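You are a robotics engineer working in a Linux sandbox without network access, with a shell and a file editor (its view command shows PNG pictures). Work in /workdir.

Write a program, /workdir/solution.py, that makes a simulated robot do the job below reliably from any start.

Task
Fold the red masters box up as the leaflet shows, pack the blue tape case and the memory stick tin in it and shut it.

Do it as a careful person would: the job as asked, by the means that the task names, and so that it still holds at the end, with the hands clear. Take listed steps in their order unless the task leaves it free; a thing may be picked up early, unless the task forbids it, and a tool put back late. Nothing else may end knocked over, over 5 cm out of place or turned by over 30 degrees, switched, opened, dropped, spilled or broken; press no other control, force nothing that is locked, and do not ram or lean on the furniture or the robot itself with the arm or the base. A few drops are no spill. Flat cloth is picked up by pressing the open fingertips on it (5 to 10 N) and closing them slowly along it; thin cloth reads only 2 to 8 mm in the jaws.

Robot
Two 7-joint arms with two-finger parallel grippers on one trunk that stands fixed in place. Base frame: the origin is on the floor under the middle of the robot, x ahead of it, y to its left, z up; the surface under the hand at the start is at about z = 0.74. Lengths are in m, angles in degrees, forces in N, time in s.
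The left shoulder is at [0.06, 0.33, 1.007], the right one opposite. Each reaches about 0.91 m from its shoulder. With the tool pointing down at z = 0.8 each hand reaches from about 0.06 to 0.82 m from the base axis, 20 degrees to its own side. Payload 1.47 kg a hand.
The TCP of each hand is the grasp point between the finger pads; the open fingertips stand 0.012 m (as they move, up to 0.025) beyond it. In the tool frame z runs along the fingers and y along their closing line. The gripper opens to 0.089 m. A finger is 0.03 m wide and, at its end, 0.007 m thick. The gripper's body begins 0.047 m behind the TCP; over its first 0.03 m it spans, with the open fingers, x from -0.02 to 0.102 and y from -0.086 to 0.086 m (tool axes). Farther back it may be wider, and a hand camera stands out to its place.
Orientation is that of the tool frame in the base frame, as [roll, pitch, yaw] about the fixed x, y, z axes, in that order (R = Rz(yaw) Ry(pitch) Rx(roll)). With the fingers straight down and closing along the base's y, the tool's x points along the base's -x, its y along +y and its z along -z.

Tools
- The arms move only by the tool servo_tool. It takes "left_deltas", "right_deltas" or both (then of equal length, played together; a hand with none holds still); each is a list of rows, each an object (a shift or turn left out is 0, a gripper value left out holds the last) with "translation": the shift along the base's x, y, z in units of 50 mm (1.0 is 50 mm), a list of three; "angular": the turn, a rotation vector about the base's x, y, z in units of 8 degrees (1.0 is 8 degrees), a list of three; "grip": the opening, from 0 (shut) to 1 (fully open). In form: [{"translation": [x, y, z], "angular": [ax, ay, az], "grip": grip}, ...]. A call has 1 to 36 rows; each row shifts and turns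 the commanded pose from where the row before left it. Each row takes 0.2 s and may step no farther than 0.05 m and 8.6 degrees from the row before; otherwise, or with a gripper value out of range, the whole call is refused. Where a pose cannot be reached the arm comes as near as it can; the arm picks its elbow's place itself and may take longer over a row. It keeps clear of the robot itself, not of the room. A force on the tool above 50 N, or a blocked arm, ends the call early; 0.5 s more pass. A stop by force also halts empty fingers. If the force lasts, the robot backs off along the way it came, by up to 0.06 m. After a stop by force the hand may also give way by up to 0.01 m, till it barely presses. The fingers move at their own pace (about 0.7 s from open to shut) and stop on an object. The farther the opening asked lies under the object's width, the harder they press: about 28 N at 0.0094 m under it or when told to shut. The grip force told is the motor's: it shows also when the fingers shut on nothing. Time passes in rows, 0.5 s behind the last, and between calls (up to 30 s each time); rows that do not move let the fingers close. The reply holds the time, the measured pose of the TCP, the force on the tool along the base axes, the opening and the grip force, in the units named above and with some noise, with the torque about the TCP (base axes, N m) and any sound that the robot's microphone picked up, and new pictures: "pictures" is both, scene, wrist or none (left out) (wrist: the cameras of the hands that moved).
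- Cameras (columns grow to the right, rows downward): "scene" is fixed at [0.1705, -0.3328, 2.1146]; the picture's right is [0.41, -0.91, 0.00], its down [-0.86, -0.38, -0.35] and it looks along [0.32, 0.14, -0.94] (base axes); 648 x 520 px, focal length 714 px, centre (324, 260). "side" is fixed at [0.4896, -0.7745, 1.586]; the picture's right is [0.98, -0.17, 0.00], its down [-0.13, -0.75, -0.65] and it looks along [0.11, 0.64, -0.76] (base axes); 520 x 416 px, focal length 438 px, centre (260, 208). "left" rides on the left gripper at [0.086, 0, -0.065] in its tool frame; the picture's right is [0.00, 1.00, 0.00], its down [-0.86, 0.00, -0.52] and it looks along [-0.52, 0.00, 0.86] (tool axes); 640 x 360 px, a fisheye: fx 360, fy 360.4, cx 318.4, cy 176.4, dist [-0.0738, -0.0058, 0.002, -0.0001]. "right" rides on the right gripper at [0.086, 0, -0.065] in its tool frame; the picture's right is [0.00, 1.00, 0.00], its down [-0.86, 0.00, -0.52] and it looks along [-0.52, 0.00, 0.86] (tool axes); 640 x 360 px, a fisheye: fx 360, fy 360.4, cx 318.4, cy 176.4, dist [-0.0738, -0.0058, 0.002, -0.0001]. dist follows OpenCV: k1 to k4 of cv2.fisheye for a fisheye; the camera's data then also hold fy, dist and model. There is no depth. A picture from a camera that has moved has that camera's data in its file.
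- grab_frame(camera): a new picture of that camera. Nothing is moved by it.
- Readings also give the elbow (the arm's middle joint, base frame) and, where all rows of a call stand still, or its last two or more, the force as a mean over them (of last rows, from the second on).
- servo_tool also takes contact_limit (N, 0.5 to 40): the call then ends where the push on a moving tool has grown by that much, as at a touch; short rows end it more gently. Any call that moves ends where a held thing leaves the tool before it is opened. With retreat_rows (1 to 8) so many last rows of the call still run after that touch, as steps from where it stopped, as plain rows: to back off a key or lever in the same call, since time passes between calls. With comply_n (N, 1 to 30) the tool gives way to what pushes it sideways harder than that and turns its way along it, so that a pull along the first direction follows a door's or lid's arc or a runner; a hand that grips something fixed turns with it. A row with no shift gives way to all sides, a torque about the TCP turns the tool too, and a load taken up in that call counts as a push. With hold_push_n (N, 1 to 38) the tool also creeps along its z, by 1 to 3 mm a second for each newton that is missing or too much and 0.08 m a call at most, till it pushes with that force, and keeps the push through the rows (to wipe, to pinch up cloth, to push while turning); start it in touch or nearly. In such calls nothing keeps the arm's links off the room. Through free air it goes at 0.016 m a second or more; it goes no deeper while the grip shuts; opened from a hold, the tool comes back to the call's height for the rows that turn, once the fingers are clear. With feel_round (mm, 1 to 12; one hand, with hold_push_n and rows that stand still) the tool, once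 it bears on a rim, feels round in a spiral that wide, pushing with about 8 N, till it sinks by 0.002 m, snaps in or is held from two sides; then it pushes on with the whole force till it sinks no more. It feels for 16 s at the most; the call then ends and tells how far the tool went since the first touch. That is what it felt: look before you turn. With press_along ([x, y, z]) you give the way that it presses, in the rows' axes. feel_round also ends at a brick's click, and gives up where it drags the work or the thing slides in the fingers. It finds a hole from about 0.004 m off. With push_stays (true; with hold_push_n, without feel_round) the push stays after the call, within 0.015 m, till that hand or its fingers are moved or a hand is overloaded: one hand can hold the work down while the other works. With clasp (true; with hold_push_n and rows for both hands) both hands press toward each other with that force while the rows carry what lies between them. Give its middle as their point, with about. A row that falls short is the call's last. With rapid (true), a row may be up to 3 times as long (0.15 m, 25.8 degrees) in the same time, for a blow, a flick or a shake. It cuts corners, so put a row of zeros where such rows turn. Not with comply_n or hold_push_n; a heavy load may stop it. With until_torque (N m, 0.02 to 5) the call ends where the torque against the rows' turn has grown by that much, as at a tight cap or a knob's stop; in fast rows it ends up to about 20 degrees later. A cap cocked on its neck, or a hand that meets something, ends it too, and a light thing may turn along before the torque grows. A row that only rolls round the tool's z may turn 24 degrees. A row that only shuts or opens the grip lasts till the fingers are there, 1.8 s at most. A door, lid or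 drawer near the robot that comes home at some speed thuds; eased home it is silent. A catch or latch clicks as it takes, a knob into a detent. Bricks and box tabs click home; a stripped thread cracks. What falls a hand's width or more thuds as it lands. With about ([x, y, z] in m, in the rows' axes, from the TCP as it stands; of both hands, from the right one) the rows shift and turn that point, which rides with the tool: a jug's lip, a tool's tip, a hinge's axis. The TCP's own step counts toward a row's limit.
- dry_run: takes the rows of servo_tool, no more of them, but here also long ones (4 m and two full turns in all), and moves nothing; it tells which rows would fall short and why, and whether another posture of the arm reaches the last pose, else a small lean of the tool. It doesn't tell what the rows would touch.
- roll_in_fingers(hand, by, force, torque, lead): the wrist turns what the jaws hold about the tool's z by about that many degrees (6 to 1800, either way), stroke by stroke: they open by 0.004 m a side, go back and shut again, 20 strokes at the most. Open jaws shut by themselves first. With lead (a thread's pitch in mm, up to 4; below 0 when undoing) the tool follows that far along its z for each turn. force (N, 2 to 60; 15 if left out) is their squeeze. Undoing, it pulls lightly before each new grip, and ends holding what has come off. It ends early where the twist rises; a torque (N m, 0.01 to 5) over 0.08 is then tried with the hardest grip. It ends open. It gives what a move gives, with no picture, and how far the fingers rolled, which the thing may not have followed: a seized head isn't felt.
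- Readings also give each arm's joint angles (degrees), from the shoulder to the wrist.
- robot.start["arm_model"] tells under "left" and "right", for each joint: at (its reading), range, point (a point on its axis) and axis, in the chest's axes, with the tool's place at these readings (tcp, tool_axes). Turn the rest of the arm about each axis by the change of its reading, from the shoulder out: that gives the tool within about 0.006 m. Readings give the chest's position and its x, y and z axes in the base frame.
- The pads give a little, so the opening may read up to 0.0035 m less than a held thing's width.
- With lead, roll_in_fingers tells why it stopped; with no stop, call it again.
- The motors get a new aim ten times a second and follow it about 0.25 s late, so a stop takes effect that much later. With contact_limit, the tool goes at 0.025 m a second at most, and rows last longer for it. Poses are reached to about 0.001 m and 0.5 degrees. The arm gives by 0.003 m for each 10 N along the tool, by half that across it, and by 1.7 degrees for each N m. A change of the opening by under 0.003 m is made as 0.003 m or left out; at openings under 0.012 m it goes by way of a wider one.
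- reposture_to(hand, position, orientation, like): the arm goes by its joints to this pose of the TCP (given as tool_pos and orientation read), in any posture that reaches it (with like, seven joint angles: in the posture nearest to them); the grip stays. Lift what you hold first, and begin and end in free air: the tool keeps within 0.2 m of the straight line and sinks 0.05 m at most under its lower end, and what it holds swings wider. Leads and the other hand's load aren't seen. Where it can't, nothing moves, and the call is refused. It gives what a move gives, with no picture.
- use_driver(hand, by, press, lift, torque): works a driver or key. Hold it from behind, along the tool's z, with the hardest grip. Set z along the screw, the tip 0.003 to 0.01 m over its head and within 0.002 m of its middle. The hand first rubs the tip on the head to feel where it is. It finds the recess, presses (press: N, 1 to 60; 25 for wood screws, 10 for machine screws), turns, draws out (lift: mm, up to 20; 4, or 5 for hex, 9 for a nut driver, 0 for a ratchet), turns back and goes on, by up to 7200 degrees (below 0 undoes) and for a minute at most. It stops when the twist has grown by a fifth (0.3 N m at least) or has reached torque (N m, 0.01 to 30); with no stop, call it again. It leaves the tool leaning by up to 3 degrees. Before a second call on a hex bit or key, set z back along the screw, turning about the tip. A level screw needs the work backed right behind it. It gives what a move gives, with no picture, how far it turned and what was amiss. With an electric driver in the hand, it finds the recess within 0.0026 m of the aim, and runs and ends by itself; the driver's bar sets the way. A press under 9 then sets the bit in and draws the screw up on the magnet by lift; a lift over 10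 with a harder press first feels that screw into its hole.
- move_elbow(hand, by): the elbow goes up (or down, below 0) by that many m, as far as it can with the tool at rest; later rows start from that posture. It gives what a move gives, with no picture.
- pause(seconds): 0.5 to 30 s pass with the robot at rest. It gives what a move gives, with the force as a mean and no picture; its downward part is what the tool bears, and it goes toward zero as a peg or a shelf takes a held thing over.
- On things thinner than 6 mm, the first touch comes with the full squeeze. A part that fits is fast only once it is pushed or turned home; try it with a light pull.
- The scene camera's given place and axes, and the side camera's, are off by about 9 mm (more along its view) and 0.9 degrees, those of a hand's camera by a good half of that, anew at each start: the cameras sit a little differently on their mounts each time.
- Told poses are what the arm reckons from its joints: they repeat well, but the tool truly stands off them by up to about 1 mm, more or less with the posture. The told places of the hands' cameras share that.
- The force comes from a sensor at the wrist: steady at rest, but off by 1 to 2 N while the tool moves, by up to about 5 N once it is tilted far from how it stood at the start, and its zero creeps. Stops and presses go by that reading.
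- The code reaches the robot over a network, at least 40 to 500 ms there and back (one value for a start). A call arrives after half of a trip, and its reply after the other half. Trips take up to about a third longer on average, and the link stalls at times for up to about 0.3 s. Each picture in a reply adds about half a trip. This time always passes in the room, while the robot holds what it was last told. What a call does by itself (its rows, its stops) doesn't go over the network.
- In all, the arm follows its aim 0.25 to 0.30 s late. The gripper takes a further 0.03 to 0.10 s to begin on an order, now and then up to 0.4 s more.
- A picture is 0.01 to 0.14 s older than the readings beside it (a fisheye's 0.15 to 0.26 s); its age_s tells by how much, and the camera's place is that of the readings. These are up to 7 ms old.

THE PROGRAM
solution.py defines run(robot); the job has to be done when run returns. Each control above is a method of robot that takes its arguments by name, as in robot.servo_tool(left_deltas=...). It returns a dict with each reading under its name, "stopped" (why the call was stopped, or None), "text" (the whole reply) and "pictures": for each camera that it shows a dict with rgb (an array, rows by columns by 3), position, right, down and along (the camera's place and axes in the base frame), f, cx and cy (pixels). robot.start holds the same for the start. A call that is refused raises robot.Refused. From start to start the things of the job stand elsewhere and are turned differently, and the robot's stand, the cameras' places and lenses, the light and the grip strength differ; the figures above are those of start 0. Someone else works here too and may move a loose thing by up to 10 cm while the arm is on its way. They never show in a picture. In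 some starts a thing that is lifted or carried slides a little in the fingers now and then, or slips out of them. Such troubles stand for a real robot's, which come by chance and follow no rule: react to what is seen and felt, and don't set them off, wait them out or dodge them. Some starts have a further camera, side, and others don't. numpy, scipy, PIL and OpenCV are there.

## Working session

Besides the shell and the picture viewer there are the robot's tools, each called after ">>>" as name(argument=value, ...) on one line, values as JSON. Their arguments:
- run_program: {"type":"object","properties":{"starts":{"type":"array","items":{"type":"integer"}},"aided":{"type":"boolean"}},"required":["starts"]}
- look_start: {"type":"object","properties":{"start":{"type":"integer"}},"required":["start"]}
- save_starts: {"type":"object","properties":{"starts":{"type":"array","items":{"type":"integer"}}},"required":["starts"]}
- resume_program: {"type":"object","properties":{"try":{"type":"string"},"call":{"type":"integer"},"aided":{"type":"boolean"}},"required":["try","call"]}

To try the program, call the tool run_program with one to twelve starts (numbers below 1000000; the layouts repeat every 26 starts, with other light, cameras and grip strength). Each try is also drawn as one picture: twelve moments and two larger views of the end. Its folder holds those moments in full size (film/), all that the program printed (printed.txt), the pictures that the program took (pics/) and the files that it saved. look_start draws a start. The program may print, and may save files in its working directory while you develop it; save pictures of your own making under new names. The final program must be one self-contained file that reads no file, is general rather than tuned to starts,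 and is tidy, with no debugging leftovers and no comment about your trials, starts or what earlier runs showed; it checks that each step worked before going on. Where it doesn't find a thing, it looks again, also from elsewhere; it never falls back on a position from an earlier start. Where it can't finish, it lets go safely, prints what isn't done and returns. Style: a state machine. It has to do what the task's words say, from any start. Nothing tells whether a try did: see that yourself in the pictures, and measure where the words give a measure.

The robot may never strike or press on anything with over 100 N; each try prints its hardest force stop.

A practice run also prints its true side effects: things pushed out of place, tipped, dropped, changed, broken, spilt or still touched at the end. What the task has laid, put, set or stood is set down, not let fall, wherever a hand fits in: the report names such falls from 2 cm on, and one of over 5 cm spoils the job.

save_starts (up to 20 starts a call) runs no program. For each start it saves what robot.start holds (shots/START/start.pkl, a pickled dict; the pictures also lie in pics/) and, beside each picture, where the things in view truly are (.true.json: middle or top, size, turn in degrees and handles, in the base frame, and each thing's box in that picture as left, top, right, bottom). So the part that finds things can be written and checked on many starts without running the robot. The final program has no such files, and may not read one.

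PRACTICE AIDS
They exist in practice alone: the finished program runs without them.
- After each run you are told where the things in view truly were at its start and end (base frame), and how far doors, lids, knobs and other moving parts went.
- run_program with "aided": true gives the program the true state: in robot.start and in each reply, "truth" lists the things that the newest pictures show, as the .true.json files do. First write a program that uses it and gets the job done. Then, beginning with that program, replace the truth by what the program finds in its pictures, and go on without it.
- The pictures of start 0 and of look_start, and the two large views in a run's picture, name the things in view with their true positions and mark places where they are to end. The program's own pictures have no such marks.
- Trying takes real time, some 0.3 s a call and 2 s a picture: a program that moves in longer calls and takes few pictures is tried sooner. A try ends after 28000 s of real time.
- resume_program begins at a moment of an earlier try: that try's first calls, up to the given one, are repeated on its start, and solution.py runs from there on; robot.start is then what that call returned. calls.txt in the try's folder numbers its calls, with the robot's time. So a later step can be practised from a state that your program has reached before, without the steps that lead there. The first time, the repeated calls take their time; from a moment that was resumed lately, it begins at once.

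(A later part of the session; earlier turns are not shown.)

View /tmp/m.png

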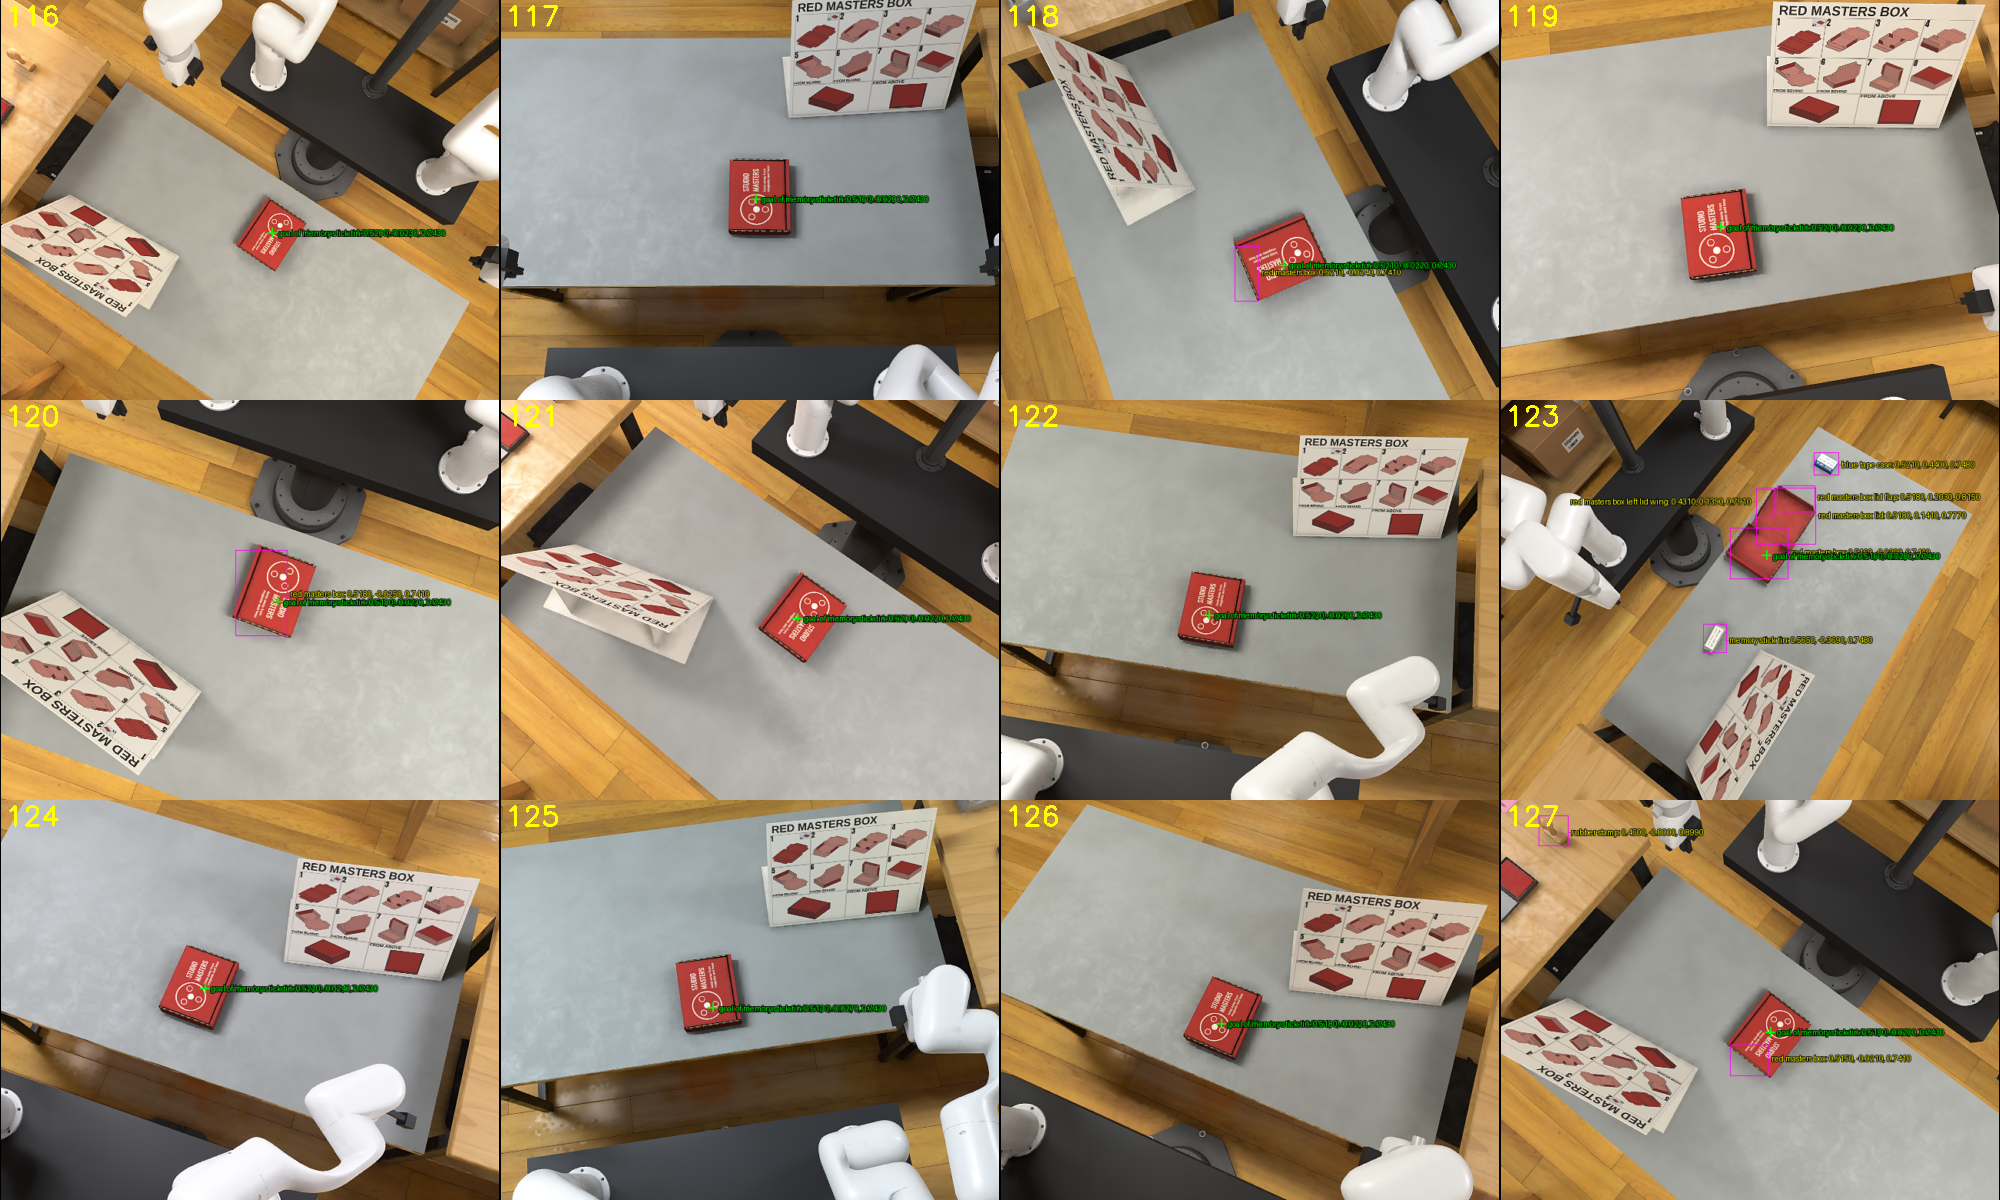

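>>> run_program(starts=[128,129,130,131,132,133,134,135,136,137,138,149])

```text
start 128: the program ran to its end; ended at 1168 s after 477 calls; force stops 0; side effects: none; picture: runs/099_start128/film.png
truly, at the start (base frame, m): red masters box middle [0.505, 0.119, 0.741], turned -90.0 degrees; blue tape case middle [0.46, 0.286, 0.748], turned 6.0 degrees; red masters box inside top [0.507, 0.119, 0.743], turned -90.0 degrees; memory stick tin middle [0.443, -0.157, 0.748], turned -97.0 degrees; red masters box right front ear middle [0.414, 0.008, 0.741], turned to 0.0 degrees (shut 90.0, open 0.0); red masters box right side middle [0.506, 0.008, 0.741], turned to 0.0 degrees (shut 90.0, open 0.0); red masters box left front ear middle [0.412, 0.229, 0.741], turned to 0.0 degrees (shut 90.0, open 0.0); red masters box wall top middle [0.392, 0.118, 0.741], turned to 0.0 degrees (shut 90.0, open 0.0); red masters box inner wall middle [0.37, 0.118, 0.741], turned to 0.0 degrees (shut 90.0, open 0.0); red masters box front wall middle [0.414, 0.118, 0.741], turned to -0.0 degrees (shut 90.0, open 0.0); red masters box left side middle [0.504, 0.23, 0.741], turned to 0.0 degrees (shut 90.0, open 0.0); red masters box right back ear middle [0.596, 0.01, 0.741], turned to 0.0 degrees (shut 90.0, open 0.0); red masters box left back ear middle [0.594, 0.23, 0.741], turned to 0.0 degrees (shut 90.0, open 0.0); red masters box back wall middle [0.596, 0.12, 0.741], turned to 0.0 degrees (shut 90.0, open 0.0); red masters box right lid wing middle [0.684, 0.02, 0.741], turned to 0.0 degrees (shut 90.0, open 0.0); red masters box left lid wing middle [0.683, 0.222, 0.741], turned to 0.0 degrees (shut 90.0, open 0.0)
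truly, at the end (base frame, m): red masters box middle [0.515, -0.026, 0.741], turned 0.0 degrees; blue tape case middle [0.48, -0.021, 0.751], turned 89.0 degrees; red masters box inside top [0.515, -0.025, 0.743], turned 0.0 degrees; memory stick tin middle [0.555, -0.019, 0.751], turned -91.0 degrees; rubber stamp middle [0.45, -0.8, 0.899], turned -90.0 degrees; red masters box left front ear middle [0.447, -0.094, 0.761], turned to 89.5 degrees (shut 90.0, open 0.0)
truly, parts that move: red masters box right front ear turns from 90 (shut) to 0 (open) degrees: 0 at the start, -27.9 to 142.9 on the way, 89.5 at the end; red masters box right side turns from 90 (shut) to 0 (open) degrees: 0 at the start, 0 to 146.2 on the way, 89.4 at the end; red masters box left front ear turns from 90 (shut) to 0 (open) degrees: 0 at the start, -27.9 to 140.2 on the way, 89.5 at the end; red masters box wall top turns from 90 (shut) to 0 (open) degrees: 0 at the start, 0 to 100.7 on the way, 89.5 at the end; red masters box inner wall turns from 90 (shut) to 0 (open) degrees: 0 at the start, -1.1 to 108.3 on the way, 89.4 at the end; red masters box front wall turns from 90 (shut) to 0 (open) degrees: -0 at the start, -0 to 91.3 on the way, 89.2 at the end; red masters box left side turns from 90 (shut) to 0 (open) degrees: 0 at the start, 0 to 146.3 on the way, 89.4 at the end; red masters box right back ear turns from 90 (shut) to 0 (open) degrees: 0 at the start, -27.9 to 152.9 on the way, 89.2 at the end
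fold_front: the inner wall did not come down
The box is folded, packed and shut.

start 129: the program ran to its end; ended at 1217 s after 469 calls; force stops 0; side effects: none; picture: runs/099_start129/film.png
truly, at the start (base frame, m): red masters box middle [0.56, -0.007, 0.741], turned -96.0 degrees; blue tape case middle [0.416, 0.279, 0.748], turned -84.0 degrees; red masters box inside top [0.562, -0.007, 0.743], turned -96.0 degrees; memory stick tin middle [0.495, -0.238, 0.748], turned -86.0 degrees; red masters box left front ear middle [0.479, 0.112, 0.741], turned to 0.0 degrees (shut 90.0, open 0.0); red masters box left side middle [0.571, 0.103, 0.741], turned to 0.0 degrees (shut 90.0, open 0.0); red masters box right front ear middle [0.458, -0.108, 0.741], turned to 0.0 degrees (shut 90.0, open 0.0); red masters box left back ear middle [0.66, 0.094, 0.741], turned to 0.0 degrees (shut 90.0, open 0.0); red masters box wall top middle [0.447, 0.004, 0.741], turned to 0.0 degrees (shut 90.0, open 0.0); red masters box front wall middle [0.469, 0.002, 0.741], turned to -0.0 degrees (shut 90.0, open 0.0); red masters box inner wall middle [0.425, 0.006, 0.741], turned to 0.0 degrees (shut 90.0, open 0.0); red masters box right side middle [0.549, -0.117, 0.741], turned to 0.0 degrees (shut 90.0, open 0.0); red masters box right back ear middle [0.639, -0.126, 0.741], turned to 0.0 degrees (shut 90.0, open 0.0); red masters box back wall middle [0.65, -0.016, 0.741], turned to 0.0 degrees (shut 90.0, open 0.0); red masters box left lid wing middle [0.748, 0.076, 0.741], turned to 0.0 degrees (shut 90.0, open 0.0); red masters box right lid wing middle [0.728, -0.125, 0.741], turned to 0.0 degrees (shut 90.0, open 0.0)
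truly, at the end (base frame, m): red masters box middle [0.516, -0.024, 0.741], turned -1.0 degrees; blue tape case middle [0.48, -0.017, 0.751], turned -92.0 degrees; red masters box inside top [0.516, -0.022, 0.743], turned -1.0 degrees; memory stick tin middle [0.557, -0.017, 0.751], turned -91.0 degrees; rubber stamp middle [0.45, -0.85, 0.899], turned -90.0 degrees; red masters box left front ear middle [0.447, -0.091, 0.761], turned to 89.5 degrees (shut 90.0, open 0.0)
truly, parts that move: red masters box left front ear turns from 90 (shut) to 0 (open) degrees: 0 at the start, -22.4 to 143.5 on the way, 89.5 at the end; red masters box left side turns from 90 (shut) to 0 (open) degrees: 0 at the start, 0 to 144.4 on the way, 89.5 at the end; red masters box right front ear turns from 90 (shut) to 0 (open) degrees: 0 at the start, -27.9 to 139 on the way, 89.5 at the end; red masters box left back ear turns from 90 (shut) to 0 (open) degrees: 0 at the start, -22.3 to 152.2 on the way, 89.3 at the end; red masters box wall top turns from 90 (shut) to 0 (open) degrees: 0 at the start, 0 to 101.1 on the way, 89.5 at the end; red masters box front wall turns from 90 (shut) to 0 (open) degrees: -0 at the start, -0 to 90.7 on the way, 89.2 at the end; red masters box inner wall turns from 90 (shut) to 0 (open) degrees: 0 at the start, -1.6 to 108.2 on the way, 89.4 at the end; red masters box right side turns from 90 (shut) to 0 (open) degrees: 0 at the start, 0 to 146.4 on the way, 89.5 at the end
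pack_tape: the left hand does not hold its load
The box is folded, packed and shut.

start 130: the program ran to its end; ended at 1190 s after 449 calls; force stops 0; side effects: none; picture: runs/099_start130/film.png
truly, at the start (base frame, m): red masters box middle [0.566, 0.004, 0.741], turned -74.0 degrees; blue tape case middle [0.537, 0.216, 0.748], turned -83.0 degrees; red masters box inside top [0.568, 0.005, 0.743], turned -74.0 degrees; memory stick tin middle [0.52, -0.261, 0.748], turned -95.0 degrees; red masters box left front ear middle [0.448, 0.085, 0.741], turned to 0.0 degrees (shut 90.0, open 0.0); red masters box left side middle [0.536, 0.111, 0.741], turned to 0.0 degrees (shut 90.0, open 0.0); red masters box front wall middle [0.479, -0.021, 0.741], turned to -0.0 degrees (shut 90.0, open 0.0); red masters box wall top middle [0.457, -0.027, 0.741], turned to 0.0 degrees (shut 90.0, open 0.0); red masters box inner wall middle [0.436, -0.033, 0.741], turned to 0.0 degrees (shut 90.0, open 0.0); red masters box left back ear middle [0.622, 0.135, 0.741], turned to 0.0 degrees (shut 90.0, open 0.0); red masters box right front ear middle [0.509, -0.127, 0.741], turned to 0.0 degrees (shut 90.0, open 0.0); red masters box back wall middle [0.653, 0.029, 0.741], turned to 0.0 degrees (shut 90.0, open 0.0); red masters box left lid wing middle [0.71, 0.151, 0.741], turned to 0.0 degrees (shut 90.0, open 0.0); red masters box right side middle [0.597, -0.102, 0.741], turned to 0.0 degrees (shut 90.0, open 0.0); red masters box lid middle [0.736, 0.053, 0.741], turned to 0.0 degrees (shut 90.0, open 0.0); red masters box right back ear middle [0.683, -0.077, 0.741], turned to 0.0 degrees (shut 90.0, open 0.0)
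truly, at the end (base frame, m): red masters box middle [0.519, -0.021, 0.741], turned 1.0 degrees; blue tape case middle [0.482, -0.012, 0.751], turned -89.0 degrees; red masters box inside top [0.519, -0.019, 0.743], turned 1.0 degrees; memory stick tin middle [0.559, -0.011, 0.751], turned -89.0 degrees; red masters box left front ear middle [0.452, -0.09, 0.761], turned to 89.5 degrees (shut 90.0, open 0.0)
truly, parts that move: red masters box left front ear turns from 90 (shut) to 0 (open) degrees: 0 at the start, -27.9 to 140.1 on the way, 89.5 at the end; red masters box left side turns from 90 (shut) to 0 (open) degrees: 0 at the start, 0 to 146.2 on the way, 89 at the end; red masters box front wall turns from 90 (shut) to 0 (open) degrees: -0 at the start, -0 to 91.4 on the way, 89.2 at the end; red masters box wall top turns from 90 (shut) to 0 (open) degrees: 0 at the start, 0 to 102.1 on the way, 89.8 at the end; red masters box inner wall turns from 90 (shut) to 0 (open) degrees: 0 at the start, -1.2 to 108.3 on the way, 89.1 at the end; red masters box left back ear turns from 90 (shut) to 0 (open) degrees: 0 at the start, -27.9 to 154.2 on the way, 89.2 at the end; red masters box right front ear turns from 90 (shut) to 0 (open) degrees: 0 at the start, -26.4 to 139.9 on the way, 89.5 at the end; red masters box back wall turns from 90 (shut) to 0 (open) degrees: 0 at the start, -0.2 to 90.7 on the way, 86.7 at the end
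The box is folded, packed and shut.

start 131: the program ran to its end; ended at 1097 s after 441 calls; force stops 0; side effects: none; picture: runs/099_start131/film.png
truly, at the start (base frame, m): red masters box middle [0.535, -0.055, 0.741], turned -92.0 degrees; blue tape case middle [0.467, 0.139, 0.748], turned -84.0 degrees; red masters box inside top [0.536, -0.055, 0.743], turned -92.0 degrees; memory stick tin middle [0.502, -0.325, 0.748], turned -86.0 degrees; red masters box left front ear middle [0.447, 0.059, 0.741], turned to 0.0 degrees (shut 90.0, open 0.0); red masters box left side middle [0.539, 0.056, 0.741], turned to 0.0 degrees (shut 90.0, open 0.0); red masters box right front ear middle [0.439, -0.161, 0.741], turned to 0.0 degrees (shut 90.0, open 0.0); red masters box front wall middle [0.444, -0.051, 0.741], turned to -0.0 degrees (shut 90.0, open 0.0); red masters box wall top middle [0.421, -0.05, 0.741], turned to 0.0 degrees (shut 90.0, open 0.0); red masters box inner wall middle [0.4, -0.049, 0.741], turned to 0.0 degrees (shut 90.0, open 0.0); red masters box right side middle [0.53, -0.165, 0.741], turned to 0.0 degrees (shut 90.0, open 0.0); red masters box left back ear middle [0.629, 0.052, 0.741], turned to 0.0 degrees (shut 90.0, open 0.0); red masters box right back ear middle [0.62, -0.168, 0.741], turned to 0.0 degrees (shut 90.0, open 0.0); red masters box back wall middle [0.625, -0.058, 0.741], turned to 0.0 degrees (shut 90.0, open 0.0); red masters box left lid wing middle [0.717, 0.04, 0.741], turned to 0.0 degrees (shut 90.0, open 0.0)
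truly, at the end (base frame, m): red masters box middle [0.521, -0.027, 0.741], turned -2.0 degrees; blue tape case middle [0.483, -0.018, 0.751], turned -94.0 degrees; red masters box inside top [0.521, -0.026, 0.743], turned -2.0 degrees; memory stick tin middle [0.56, -0.02, 0.751], turned -93.0 degrees; red masters box left front ear middle [0.45, -0.093, 0.761], turned to 89.5 degrees (shut 90.0, open 0.0)
truly, parts that move: red masters box left front ear turns from 90 (shut) to 0 (open) degrees: 0 at the start, -35.6 to 148 on the way, 89.5 at the end; red masters box left side turns from 90 (shut) to 0 (open) degrees: 0 at the start, 0 to 148.1 on the way, 89 at the end; red masters box right front ear turns from 90 (shut) to 0 (open) degrees: 0 at the start, -27.9 to 139.4 on the way, 89.5 at the end; red masters box front wall turns from 90 (shut) to 0 (open) degrees: -0 at the start, -0 to 90.6 on the way, 89.2 at the end; red masters box wall top turns from 90 (shut) to 0 (open) degrees: 0 at the start, 0 to 101.3 on the way, 89.8 at the end; red masters box inner wall turns from 90 (shut) to 0 (open) degrees: 0 at the start, -0.6 to 108.5 on the way, 89.1 at the end; red masters box right side turns from 90 (shut) to 0 (open) degrees: 0 at the start, 0 to 146.4 on the way, 89 at the end; red masters box left back ear turns from 90 (shut) to 0 (open) degrees: 0 at the start, -35.5 to 154 on the way, 89.2 at the end
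The box is folded, packed and shut.

start 132: the program ran to its end; ended at 1101 s after 445 calls; force stops 0; side effects: none; picture: runs/099_start132/film.png
truly, at the start (base frame, m): red masters box middle [0.554, -0.094, 0.741], turned -73.0 degrees; blue tape case middle [0.511, 0.087, 0.748], turned 180.0 degrees; red masters box inside top [0.555, -0.094, 0.743], turned -73.0 degrees; memory stick tin middle [0.479, -0.353, 0.748], turned -87.0 degrees; red masters box right front ear middle [0.497, -0.226, 0.741], turned to 0.0 degrees (shut 90.0, open 0.0); red masters box left side middle [0.522, 0.012, 0.741], turned to 0.0 degrees (shut 90.0, open 0.0); red masters box left front ear middle [0.434, -0.014, 0.741], turned to 0.0 degrees (shut 90.0, open 0.0); red masters box right side middle [0.585, -0.2, 0.741], turned to 0.0 degrees (shut 90.0, open 0.0); red masters box left back ear middle [0.608, 0.037, 0.741], turned to 0.0 degrees (shut 90.0, open 0.0); red masters box wall top middle [0.445, -0.126, 0.741], turned to 0.0 degrees (shut 90.0, open 0.0); red masters box inner wall middle [0.424, -0.133, 0.741], turned to 0.0 degrees (shut 90.0, open 0.0); red masters box front wall middle [0.467, -0.12, 0.741], turned to -0.0 degrees (shut 90.0, open 0.0); box leaflet middle [0.796, -0.42, 0.873], turned -89.0 degrees; red masters box right back ear middle [0.671, -0.174, 0.741], turned to 0.0 degrees (shut 90.0, open 0.0); red masters box left lid wing middle [0.696, 0.054, 0.741], turned to 0.0 degrees (shut 90.0, open 0.0); red masters box back wall middle [0.641, -0.068, 0.741], turned to 0.0 degrees (shut 90.0, open 0.0)
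truly, at the end (base frame, m): red masters box middle [0.52, -0.027, 0.741], turned -1.0 degrees; blue tape case middle [0.481, -0.016, 0.751], turned -91.0 degrees; red masters box inside top [0.52, -0.025, 0.743], turned -1.0 degrees; memory stick tin middle [0.557, -0.02, 0.751], turned -92.0 degrees; red masters box left front ear middle [0.45, -0.094, 0.761], turned to 89.5 degrees (shut 90.0, open 0.0)
truly, parts that move: red masters box right front ear turns from 90 (shut) to 0 (open) degrees: 0 at the start, -28.7 to 140.1 on the way, 89.5 at the end; red masters box left side turns from 90 (shut) to 0 (open) degrees: 0 at the start, 0 to 145.8 on the way, 89.5 at the end; red masters box left front ear turns from 90 (shut) to 0 (open) degrees: 0 at the start, -27.6 to 146.2 on the way, 89.5 at the end; red masters box right side turns from 90 (shut) to 0 (open) degrees: 0 at the start, 0 to 146.6 on the way, 89.5 at the end; red masters box left back ear turns from 90 (shut) to 0 (open) degrees: 0 at the start, -27.6 to 153.4 on the way, 89.2 at the end; red masters box wall top turns from 90 (shut) to 0 (open) degrees: 0 at the start, 0 to 99.2 on the way, 89.6 at the end; red masters box inner wall turns from 90 (shut) to 0 (open) degrees: 0 at the start, -1.3 to 108.2 on the way, 89.4 at the end; red masters box front wall turns from 90 (shut) to 0 (open) degrees: -0 at the start, -0 to 90.7 on the way, 89.2 at the end
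The box is folded, packed and shut.

start 133: the program ran to its end; ended at 1087 s after 434 calls; force stops 0; side effects: none; picture: runs/099_start133/film.png
truly, at the start (base frame, m): red masters box middle [0.501, -0.103, 0.741], turned -117.0 degrees; blue tape case middle [0.468, 0.13, 0.748], turned -83.0 degrees; red masters box inside top [0.503, -0.104, 0.743], turned -117.0 degrees; memory stick tin middle [0.518, -0.34, 0.748], turned -97.0 degrees; red masters box left front ear middle [0.47, 0.037, 0.741], turned to 0.0 degrees (shut 90.0, open 0.0); red masters box left side middle [0.552, -0.004, 0.741], turned to 0.0 degrees (shut 90.0, open 0.0); red masters box wall top middle [0.4, -0.051, 0.741], turned to 0.0 degrees (shut 90.0, open 0.0); red masters box front wall middle [0.42, -0.061, 0.741], turned to -0.0 degrees (shut 90.0, open 0.0); red masters box inner wall middle [0.381, -0.041, 0.741], turned to 0.0 degrees (shut 90.0, open 0.0); red masters box left back ear middle [0.632, -0.046, 0.741], turned to 0.0 degrees (shut 90.0, open 0.0); red masters box right front ear middle [0.369, -0.159, 0.741], turned to 0.0 degrees (shut 90.0, open 0.0); red masters box back wall middle [0.582, -0.144, 0.741], turned to -0.0 degrees (shut 90.0, open 0.0); red masters box right side middle [0.45, -0.201, 0.741], turned to 0.0 degrees (shut 90.0, open 0.0); red masters box right back ear middle [0.531, -0.242, 0.741], turned to 0.0 degrees (shut 90.0, open 0.0); red masters box right lid wing middle [0.614, -0.274, 0.741], turned to 0.0 degrees (shut 90.0, open 0.0); red masters box left lid wing middle [0.706, -0.095, 0.741], turned to 0.0 degrees (shut 90.0, open 0.0)
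truly, at the end (base frame, m): red masters box middle [0.518, -0.024, 0.741], turned 0.0 degrees; blue tape case middle [0.483, -0.014, 0.751], turned -90.0 degrees; red masters box inside top [0.518, -0.023, 0.743], turned 0.0 degrees; memory stick tin middle [0.559, -0.016, 0.751], turned -90.0 degrees; red masters box left front ear middle [0.449, -0.093, 0.761], turned to 89.5 degrees (shut 90.0, open 0.0)
truly, parts that move: red masters box left front ear turns from 90 (shut) to 0 (open) degrees: 0 at the start, -27.9 to 136.7 on the way, 89.5 at the end; red masters box left side turns from 90 (shut) to 0 (open) degrees: 0 at the start, 0 to 146.3 on the way, 89 at the end; red masters box wall top turns from 90 (shut) to 0 (open) degrees: 0 at the start, 0 to 99.9 on the way, 89.7 at the end; red masters box front wall turns from 90 (shut) to 0 (open) degrees: -0 at the start, -0 to 90.7 on the way, 89.2 at the end; red masters box inner wall turns from 90 (shut) to 0 (open) degrees: 0 at the start, -0.4 to 108 on the way, 89.2 at the end; red masters box left back ear turns from 90 (shut) to 0 (open) degrees: 0 at the start, -27.9 to 154 on the way, 89.2 at the end; red masters box right front ear turns from 90 (shut) to 0 (open) degrees: 0 at the start, -29.7 to 143.9 on the way, 89.5 at the end; red masters box back wall turns from 90 (shut) to 0 (open) degrees: -0 at the start, -0.2 to 90.7 on the way, 86.7 at the end
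The box is folded, packed and shut.

start 134: the program ran to its end; ended at 1165 s after 440 calls; force stops 0; side effects: none; picture: runs/099_start134/film.png
truly, at the start (base frame, m): red masters box middle [0.55, -0.074, 0.741], turned -75.0 degrees; blue tape case middle [0.532, 0.156, 0.748], turned -87.0 degrees; red masters box inside top [0.552, -0.074, 0.743], turned -75.0 degrees; memory stick tin middle [0.567, -0.385, 0.748], turned -85.0 degrees; red masters box left front ear middle [0.433, 0.008, 0.741], turned to 0.0 degrees (shut 90.0, open 0.0); red masters box left side middle [0.521, 0.033, 0.741], turned to 0.0 degrees (shut 90.0, open 0.0); red masters box left back ear middle [0.608, 0.056, 0.741], turned to 0.0 degrees (shut 90.0, open 0.0); red masters box front wall middle [0.463, -0.098, 0.741], turned to -0.0 degrees (shut 90.0, open 0.0); red masters box wall top middle [0.441, -0.104, 0.741], turned to -0.0 degrees (shut 90.0, open 0.0); red masters box inner wall middle [0.42, -0.11, 0.741], turned to -0.0 degrees (shut 90.0, open 0.0); red masters box right front ear middle [0.491, -0.205, 0.741], turned to 0.0 degrees (shut 90.0, open 0.0); red masters box back wall middle [0.638, -0.051, 0.741], turned to 0.0 degrees (shut 90.0, open 0.0); red masters box left lid wing middle [0.696, 0.07, 0.741], turned to 0.0 degrees (shut 90.0, open 0.0); red masters box right side middle [0.579, -0.181, 0.741], turned to 0.0 degrees (shut 90.0, open 0.0); red masters box lid middle [0.72, -0.028, 0.741], turned to 0.0 degrees (shut 90.0, open 0.0); red masters box right back ear middle [0.666, -0.157, 0.741], turned to 0.0 degrees (shut 90.0, open 0.0)
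truly, at the end (base frame, m): red masters box middle [0.519, -0.024, 0.741], turned -1.0 degrees; blue tape case middle [0.485, -0.011, 0.751], turned -91.0 degrees; red masters box inside top [0.519, -0.022, 0.743], turned -1.0 degrees; memory stick tin middle [0.561, -0.016, 0.751], turned -91.0 degrees; red masters box left front ear middle [0.45, -0.091, 0.761], turned to 89.5 degrees (shut 90.0, open 0.0)
truly, parts that move: red masters box left front ear turns from 90 (shut) to 0 (open) degrees: 0 at the start, -26.8 to 143.2 on the way, 89.5 at the end; red masters box left side turns from 90 (shut) to 0 (open) degrees: 0 at the start, 0 to 145.5 on the way, 89.5 at the end; red masters box left back ear turns from 90 (shut) to 0 (open) degrees: 0 at the start, -26.8 to 152.5 on the way, 89.2 at the end; red masters box front wall turns from 90 (shut) to 0 (open) degrees: -0 at the start, -0 to 90.6 on the way, 89.2 at the end; red masters box wall top turns from 90 (shut) to 0 (open) degrees: -0 at the start, -0 to 99.7 on the way, 89.5 at the end; red masters box inner wall turns from 90 (shut) to 0 (open) degrees: -0 at the start, -0.8 to 107.7 on the way, 89.4 at the end; red masters box right front ear turns from 90 (shut) to 0 (open) degrees: 0 at the start, -27.9 to 145 on the way, 89.5 at the end; red masters box back wall turns from 90 (shut) to 0 (open) degrees: 0 at the start, -0.3 to 90.7 on the way, 86.8 at the end
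The box is folded, packed and shut.

start 135: the program ran to its end; ended at 1298 s after 469 calls; force stops 0; side effects: none; picture: runs/099_start135/film.png
truly, at the start (base frame, m): red masters box middle [0.489, 0.107, 0.741], turned -126.0 degrees; blue tape case middle [0.499, 0.343, 0.748], turned -83.0 degrees; red masters box inside top [0.49, 0.106, 0.743], turned -126.0 degrees; memory stick tin middle [0.429, -0.163, 0.748], turned -77.0 degrees; red masters box right back ear middle [0.496, -0.035, 0.741], turned to 0.0 degrees (shut 90.0, open 0.0); red masters box right lid wing middle [0.573, -0.08, 0.741], turned to 0.0 degrees (shut 90.0, open 0.0); red masters box right side middle [0.423, 0.018, 0.741], turned to 0.0 degrees (shut 90.0, open 0.0); red masters box back wall middle [0.562, 0.053, 0.741], turned to 0.0 degrees (shut 90.0, open 0.0); red masters box right front ear middle [0.349, 0.072, 0.741], turned to 0.0 degrees (shut 90.0, open 0.0); red masters box lid middle [0.631, 0.003, 0.741], turned to 0.0 degrees (shut 90.0, open 0.0); red masters box lid flap middle [0.696, -0.045, 0.741], turned to 0.0 degrees (shut 90.0, open 0.0); red masters box front wall middle [0.415, 0.161, 0.741], turned to -0.0 degrees (shut 90.0, open 0.0); red masters box wall top middle [0.397, 0.174, 0.741], turned to 0.0 degrees (shut 90.0, open 0.0); red masters box inner wall middle [0.38, 0.187, 0.741], turned to 0.0 degrees (shut 90.0, open 0.0); red masters box left back ear middle [0.626, 0.143, 0.741], turned to 0.0 degrees (shut 90.0, open 0.0); red masters box left lid wing middle [0.693, 0.083, 0.741], turned to 0.0 degrees (shut 90.0, open 0.0)
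truly, at the end (base frame, m): red masters box middle [0.518, -0.023, 0.741], turned -2.0 degrees; blue tape case middle [0.48, -0.01, 0.751], turned -94.0 degrees; red masters box inside top [0.518, -0.021, 0.743], turned -2.0 degrees; memory stick tin middle [0.557, -0.016, 0.751], turned -94.0 degrees
truly, parts that move: red masters box right back ear turns from 90 (shut) to 0 (open) degrees: 0 at the start, -31.1 to 156.7 on the way, 89.2 at the end; red masters box right lid wing turns from 90 (shut) to 0 (open) degrees: 0 at the start, 0 to 166.4 on the way, 97.8 at the end; red masters box right side turns from 90 (shut) to 0 (open) degrees: 0 at the start, 0 to 147.1 on the way, 89.5 at the end; red masters box back wall turns from 90 (shut) to 0 (open) degrees: 0 at the start, -0.3 to 90.7 on the way, 86.9 at the end; red masters box right front ear turns from 90 (shut) to 0 (open) degrees: 0 at the start, -31.1 to 148.4 on the way, 89.5 at the end; red masters box lid turns from 90 (shut) to 0 (open) degrees: 0 at the start, 0 to 95.2 on the way, 95.2 at the end; red masters box lid flap turns from 90 (shut) to 0 (open) degrees: 0 at the start, 0 to 125.5 on the way, 84.1 at the end; red masters box front wall turns from 90 (shut) to 0 (open) degrees: -0 at the start, -0 to 90.7 on the way, 89.2 at the end
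The box is folded, packed and shut.

start 136: the program ran to its end; ended at 1122 s after 453 calls; force stops 0; side effects: none; picture: runs/099_start136/film.png
truly, at the start (base frame, m): red masters box middle [0.517, 0.015, 0.741], turned -77.0 degrees; blue tape case middle [0.441, 0.193, 0.748], turned 11.0 degrees; red masters box inside top [0.519, 0.015, 0.743], turned -77.0 degrees; memory stick tin middle [0.487, -0.265, 0.748], turned -93.0 degrees; red masters box left back ear middle [0.581, 0.142, 0.741], turned to 0.0 degrees (shut 90.0, open 0.0); red masters box left lid wing middle [0.67, 0.153, 0.741], turned to 0.0 degrees (shut 90.0, open 0.0); red masters box left side middle [0.493, 0.123, 0.741], turned to 0.0 degrees (shut 90.0, open 0.0); red masters box back wall middle [0.606, 0.035, 0.741], turned to 0.0 degrees (shut 90.0, open 0.0); red masters box left front ear middle [0.404, 0.103, 0.741], turned to 0.0 degrees (shut 90.0, open 0.0); red masters box lid middle [0.689, 0.054, 0.741], turned to 0.0 degrees (shut 90.0, open 0.0); red masters box right front ear middle [0.452, -0.113, 0.741], turned to 0.0 degrees (shut 90.0, open 0.0); red masters box inner wall middle [0.385, -0.014, 0.741], turned to 0.0 degrees (shut 90.0, open 0.0); red masters box wall top middle [0.407, -0.01, 0.741], turned to 0.0 degrees (shut 90.0, open 0.0); red masters box front wall middle [0.429, -0.005, 0.741], turned to -0.0 degrees (shut 90.0, open 0.0); red masters box lid flap middle [0.768, 0.071, 0.741], turned to 0.0 degrees (shut 90.0, open 0.0); red masters box right side middle [0.541, -0.093, 0.741], turned to 0.0 degrees (shut 90.0, open 0.0)
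truly, at the end (base frame, m): red masters box middle [0.515, -0.02, 0.741], turned 0.0 degrees; blue tape case middle [0.476, -0.013, 0.751], turned 89.0 degrees; red masters box inside top [0.515, -0.018, 0.743], turned 0.0 degrees; memory stick tin middle [0.553, -0.012, 0.751], turned -90.0 degrees; red masters box left front ear middle [0.447, -0.088, 0.761], turned to 89.5 degrees (shut 90.0, open 0.0)
truly, parts that move: red masters box left back ear turns from 90 (shut) to 0 (open) degrees: 0 at the start, -30.3 to 153.3 on the way, 89.2 at the end; red masters box left lid wing turns from 90 (shut) to 0 (open) degrees: 0 at the start, 0 to 158.2 on the way, 91 at the end; red masters box left side turns from 90 (shut) to 0 (open) degrees: 0 at the start, 0 to 147.2 on the way, 89.2 at the end; red masters box back wall turns from 90 (shut) to 0 (open) degrees: 0 at the start, -0.1 to 90.7 on the way, 86.8 at the end; red masters box left front ear turns from 90 (shut) to 0 (open) degrees: 0 at the start, -30.3 to 143.3 on the way, 89.5 at the end; red masters box lid turns from 90 (shut) to 0 (open) degrees: 0 at the start, -0.2 to 94.4 on the way, 94.4 at the end; red masters box right front ear turns from 90 (shut) to 0 (open) degrees: 0 at the start, -26.6 to 138.4 on the way, 89.5 at the end; red masters box inner wall turns from 90 (shut) to 0 (open) degrees: 0 at the start, -0.7 to 108.6 on the way, 90.1 at the end
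The box is folded, packed and shut.

start 137: the program ran to its end; ended at 1111 s after 437 calls; force stops 0; side effects: none; picture: runs/099_start137/film.png
truly, at the start (base frame, m): red masters box middle [0.506, -0.022, 0.741], turned -113.0 degrees; blue tape case middle [0.555, 0.181, 0.748], turned -90.0 degrees; red masters box inside top [0.507, -0.023, 0.743], turned -113.0 degrees; memory stick tin middle [0.545, -0.315, 0.748], turned -88.0 degrees; red masters box left front ear middle [0.466, 0.116, 0.741], turned to 0.0 degrees (shut 90.0, open 0.0); red masters box right lid wing middle [0.63, -0.186, 0.741], turned to 0.0 degrees (shut 90.0, open 0.0); red masters box right back ear middle [0.544, -0.159, 0.741], turned to 0.0 degrees (shut 90.0, open 0.0); red masters box inner wall middle [0.382, 0.032, 0.741], turned to 0.0 degrees (shut 90.0, open 0.0); red masters box wall top middle [0.402, 0.023, 0.741], turned to 0.0 degrees (shut 90.0, open 0.0); red masters box left side middle [0.55, 0.079, 0.741], turned to 0.0 degrees (shut 90.0, open 0.0); red masters box front wall middle [0.423, 0.014, 0.741], turned to -0.0 degrees (shut 90.0, open 0.0); box leaflet middle [0.823, -0.472, 0.873], turned -98.0 degrees; red masters box right side middle [0.462, -0.124, 0.741], turned to 0.0 degrees (shut 90.0, open 0.0); red masters box lid middle [0.668, -0.092, 0.741], turned to 0.0 degrees (shut 90.0, open 0.0); red masters box lid flap middle [0.742, -0.125, 0.741], turned to 0.0 degrees (shut 90.0, open 0.0); red masters box back wall middle [0.589, -0.058, 0.741], turned to -0.0 degrees (shut 90.0, open 0.0)
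truly, at the end (base frame, m): red masters box middle [0.519, -0.022, 0.741], turned 0.0 degrees; blue tape case middle [0.485, -0.012, 0.751], turned -89.0 degrees; red masters box inside top [0.519, -0.02, 0.743], turned 0.0 degrees; memory stick tin middle [0.56, -0.012, 0.751], turned -89.0 degrees; red masters box left front ear middle [0.452, -0.091, 0.76], turned to 89.5 degrees (shut 90.0, open 0.0)
truly, parts that move: red masters box left front ear turns from 90 (shut) to 0 (open) degrees: 0 at the start, -38.7 to 141 on the way, 89.5 at the end; red masters box right lid wing turns from 90 (shut) to 0 (open) degrees: 0 at the start, 0 to 161.4 on the way, 95 at the end; red masters box right back ear turns from 90 (shut) to 0 (open) degrees: 0 at the start, -34.4 to 155.7 on the way, 89.2 at the end; red masters box inner wall turns from 90 (shut) to 0 (open) degrees: 0 at the start, -0.8 to 108 on the way, 86.4 at the end; red masters box wall top turns from 90 (shut) to 0 (open) degrees: 0 at the start, 0 to 100.8 on the way, 92.6 at the end; red masters box left side turns from 90 (shut) to 0 (open) degrees: 0 at the start, 0 to 149 on the way, 90.1 at the end; red masters box front wall turns from 90 (shut) to 0 (open) degrees: -0 at the start, -0 to 90.7 on the way, 89.2 at the end; red masters box right side turns from 90 (shut) to 0 (open) degrees: 0 at the start, 0 to 147.9 on the way, 89.8 at the end
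The box is folded, packed and shut.

start 138: the program ran to its end; ended at 1189 s after 452 calls; force stops 0; side effects: none; picture: runs/099_start138/film.png
truly, at the start (base frame, m): red masters box middle [0.547, -0.001, 0.741], turned -67.0 degrees; blue tape case middle [0.464, 0.195, 0.748], turned -87.0 degrees; red masters box inside top [0.548, -0.001, 0.743], turned -67.0 degrees; memory stick tin middle [0.538, -0.25, 0.748], turned -96.0 degrees; red masters box right side middle [0.591, -0.103, 0.741], turned to 0.0 degrees (shut 90.0, open 0.0); red masters box right front ear middle [0.506, -0.139, 0.741], turned to 0.0 degrees (shut 90.0, open 0.0); red masters box right back ear middle [0.673, -0.067, 0.741], turned to 0.0 degrees (shut 90.0, open 0.0); red masters box left side middle [0.503, 0.1, 0.741], turned to 0.0 degrees (shut 90.0, open 0.0); box leaflet middle [0.846, -0.297, 0.873], turned -82.0 degrees; red masters box left front ear middle [0.419, 0.064, 0.741], turned to 0.0 degrees (shut 90.0, open 0.0); red masters box front wall middle [0.463, -0.037, 0.741], turned to -0.0 degrees (shut 90.0, open 0.0); red masters box wall top middle [0.443, -0.046, 0.741], turned to 0.0 degrees (shut 90.0, open 0.0); red masters box inner wall middle [0.423, -0.055, 0.741], turned to 0.0 degrees (shut 90.0, open 0.0); red masters box left back ear middle [0.585, 0.136, 0.741], turned to 0.0 degrees (shut 90.0, open 0.0); red masters box back wall middle [0.63, 0.035, 0.741], turned to 0.0 degrees (shut 90.0, open 0.0); red masters box right lid wing middle [0.751, -0.023, 0.741], turned to 0.0 degrees (shut 90.0, open 0.0)
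truly, at the end (base frame, m): red masters box middle [0.519, -0.027, 0.741], turned 0.0 degrees; blue tape case middle [0.485, -0.017, 0.751], turned -89.0 degrees; red masters box inside top [0.519, -0.025, 0.743], turned 0.0 degrees; memory stick tin middle [0.562, -0.018, 0.751], turned -89.0 degrees; red masters box left front ear middle [0.451, -0.096, 0.761], turned to 89.5 degrees (shut 90.0, open 0.0)
truly, parts that move: red masters box right side turns from 90 (shut) to 0 (open) degrees: 0 at the start, 0 to 146.4 on the way, 89.1 at the end; red masters box right front ear turns from 90 (shut) to 0 (open) degrees: 0 at the start, -28 to 146.3 on the way, 89.5 at the end; red masters box right back ear turns from 90 (shut) to 0 (open) degrees: 0 at the start, -28 to 152.5 on the way, 89.2 at the end; red masters box left side turns from 90 (shut) to 0 (open) degrees: 0 at the start, 0 to 146.2 on the way, 89.1 at the end; red masters box left front ear turns from 90 (shut) to 0 (open) degrees: 0 at the start, -27.9 to 140.7 on the way, 89.5 at the end; red masters box front wall turns from 90 (shut) to 0 (open) degrees: -0 at the start, -0 to 90.6 on the way, 89.2 at the end; red masters box wall top turns from 90 (shut) to 0 (open) degrees: 0 at the start, 0 to 99.6 on the way, 89.4 at the end; red masters box inner wall turns from 90 (shut) to 0 (open) degrees: 0 at the start, -0.9 to 108.2 on the way, 89.5 at the end
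The box is folded, packed and shut.

start 149: the program ran to its end; ended at 1250 s after 503 calls; force stops 0; side effects: none; picture: runs/099_start149/film.png
truly, at the start (base frame, m): red masters box middle [0.605, -0.052, 0.741], turned -54.0 degrees; blue tape case middle [0.561, 0.174, 0.748], turned -89.0 degrees; red masters box inside top [0.607, -0.051, 0.743], turned -54.0 degrees; memory stick tin middle [0.565, -0.369, 0.748], turned -83.0 degrees; red masters box right front ear middle [0.597, -0.195, 0.741], turned to 0.0 degrees (shut 90.0, open 0.0); red masters box inner wall middle [0.496, -0.132, 0.741], turned to 0.0 degrees (shut 90.0, open 0.0); red masters box wall top middle [0.514, -0.119, 0.741], turned to 0.0 degrees (shut 90.0, open 0.0); red masters box front wall middle [0.532, -0.106, 0.741], turned to -0.0 degrees (shut 90.0, open 0.0); red masters box right side middle [0.671, -0.141, 0.741], turned to 0.0 degrees (shut 90.0, open 0.0); red masters box right back ear middle [0.743, -0.088, 0.741], turned to 0.0 degrees (shut 90.0, open 0.0); box leaflet middle [0.814, -0.522, 0.873], turned -90.0 degrees; red masters box left front ear middle [0.466, -0.017, 0.741], turned to 0.0 degrees (shut 90.0, open 0.0); red masters box back wall middle [0.679, 0.002, 0.741], turned to 0.0 degrees (shut 90.0, open 0.0); red masters box left side middle [0.54, 0.037, 0.741], turned to 0.0 degrees (shut 90.0, open 0.0); red masters box right lid wing middle [0.809, -0.028, 0.741], turned to 0.0 degrees (shut 90.0, open 0.0)
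truly, at the end (base frame, m): red masters box middle [0.512, -0.029, 0.741], turned 0.0 degrees; blue tape case middle [0.475, -0.019, 0.751], turned -90.0 degrees; red masters box inside top [0.512, -0.027, 0.743], turned 0.0 degrees; memory stick tin middle [0.55, -0.022, 0.751], turned -90.0 degrees; red masters box left front ear middle [0.444, -0.098, 0.761], turned to 89.5 degrees (shut 90.0, open 0.0)
truly, parts that move: red masters box right front ear turns from 90 (shut) to 0 (open) degrees: 0 at the start, -26.9 to 139.9 on the way, 89.5 at the end; red masters box inner wall turns from 90 (shut) to 0 (open) degrees: 0 at the start, 0 to 108.3 on the way, 89.2 at the end; red masters box wall top turns from 90 (shut) to 0 (open) degrees: 0 at the start, 0 to 99.2 on the way, 89.7 at the end; red masters box front wall turns from 90 (shut) to 0 (open) degrees: -0 at the start, -0 to 90.6 on the way, 89.2 at the end; red masters box right side turns from 90 (shut) to 0 (open) degrees: 0 at the start, 0 to 145.7 on the way, 89 at the end; red masters box right back ear turns from 90 (shut) to 0 (open) degrees: 0 at the start, -26.9 to 156.3 on the way, 89.2 at the end; red masters box left front ear turns from 90 (shut) to 0 (open) degrees: 0 at the start, -28.8 to 140.5 on the way, 89.5 at the end; red masters box back wall turns from 90 (shut) to 0 (open) degrees: 0 at the start, -0.2 to 90.7 on the way, 86.6 at the end
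fold_wings_and_flap: the edge slipped off the pad
The box is folded, packed and shut.
```

```bash
cd /workdir; diff solution.py dev/solution_v_unaided3.py && echo plain; diff solution.py runs/099_start128/solution.py && echo same_as_run; python3 - <<'E'
import cv2,numpy as np,glob,os
ims=[]
for d in sorted(glob.glob('runs/099_start*')):
    f=sorted(glob.glob(d+'/pics/*_left.png'))[-1]
    im=cv2.imread(f)[20:340,90:550].copy()
    cv2.putText(im,d[-3:],(5,25),0,0.9,(0,255,255),2); ims.append(im)
cv2.imwrite('/tmp/m.png',np.vstack([np.hstack(ims[i:i+4]) for i in (0,4,8)]))
ims=[]
for d in sorted(glob.glob('runs/099_start*')):
    im=cv2.resize(cv2.imread(d+'/film.png')[600:1000,70:570],(400,320))
    cv2.putText(im,d[-3:],(5,25),0,0.9,(0,255,255),2); ims.append(im)
cv2.imwrite('/tmp/m2.png',np.vstack([np.hstack(ims[i:i+4]) for i in (0,4,8)]))
E
```

```text
plain
same_as_run
```

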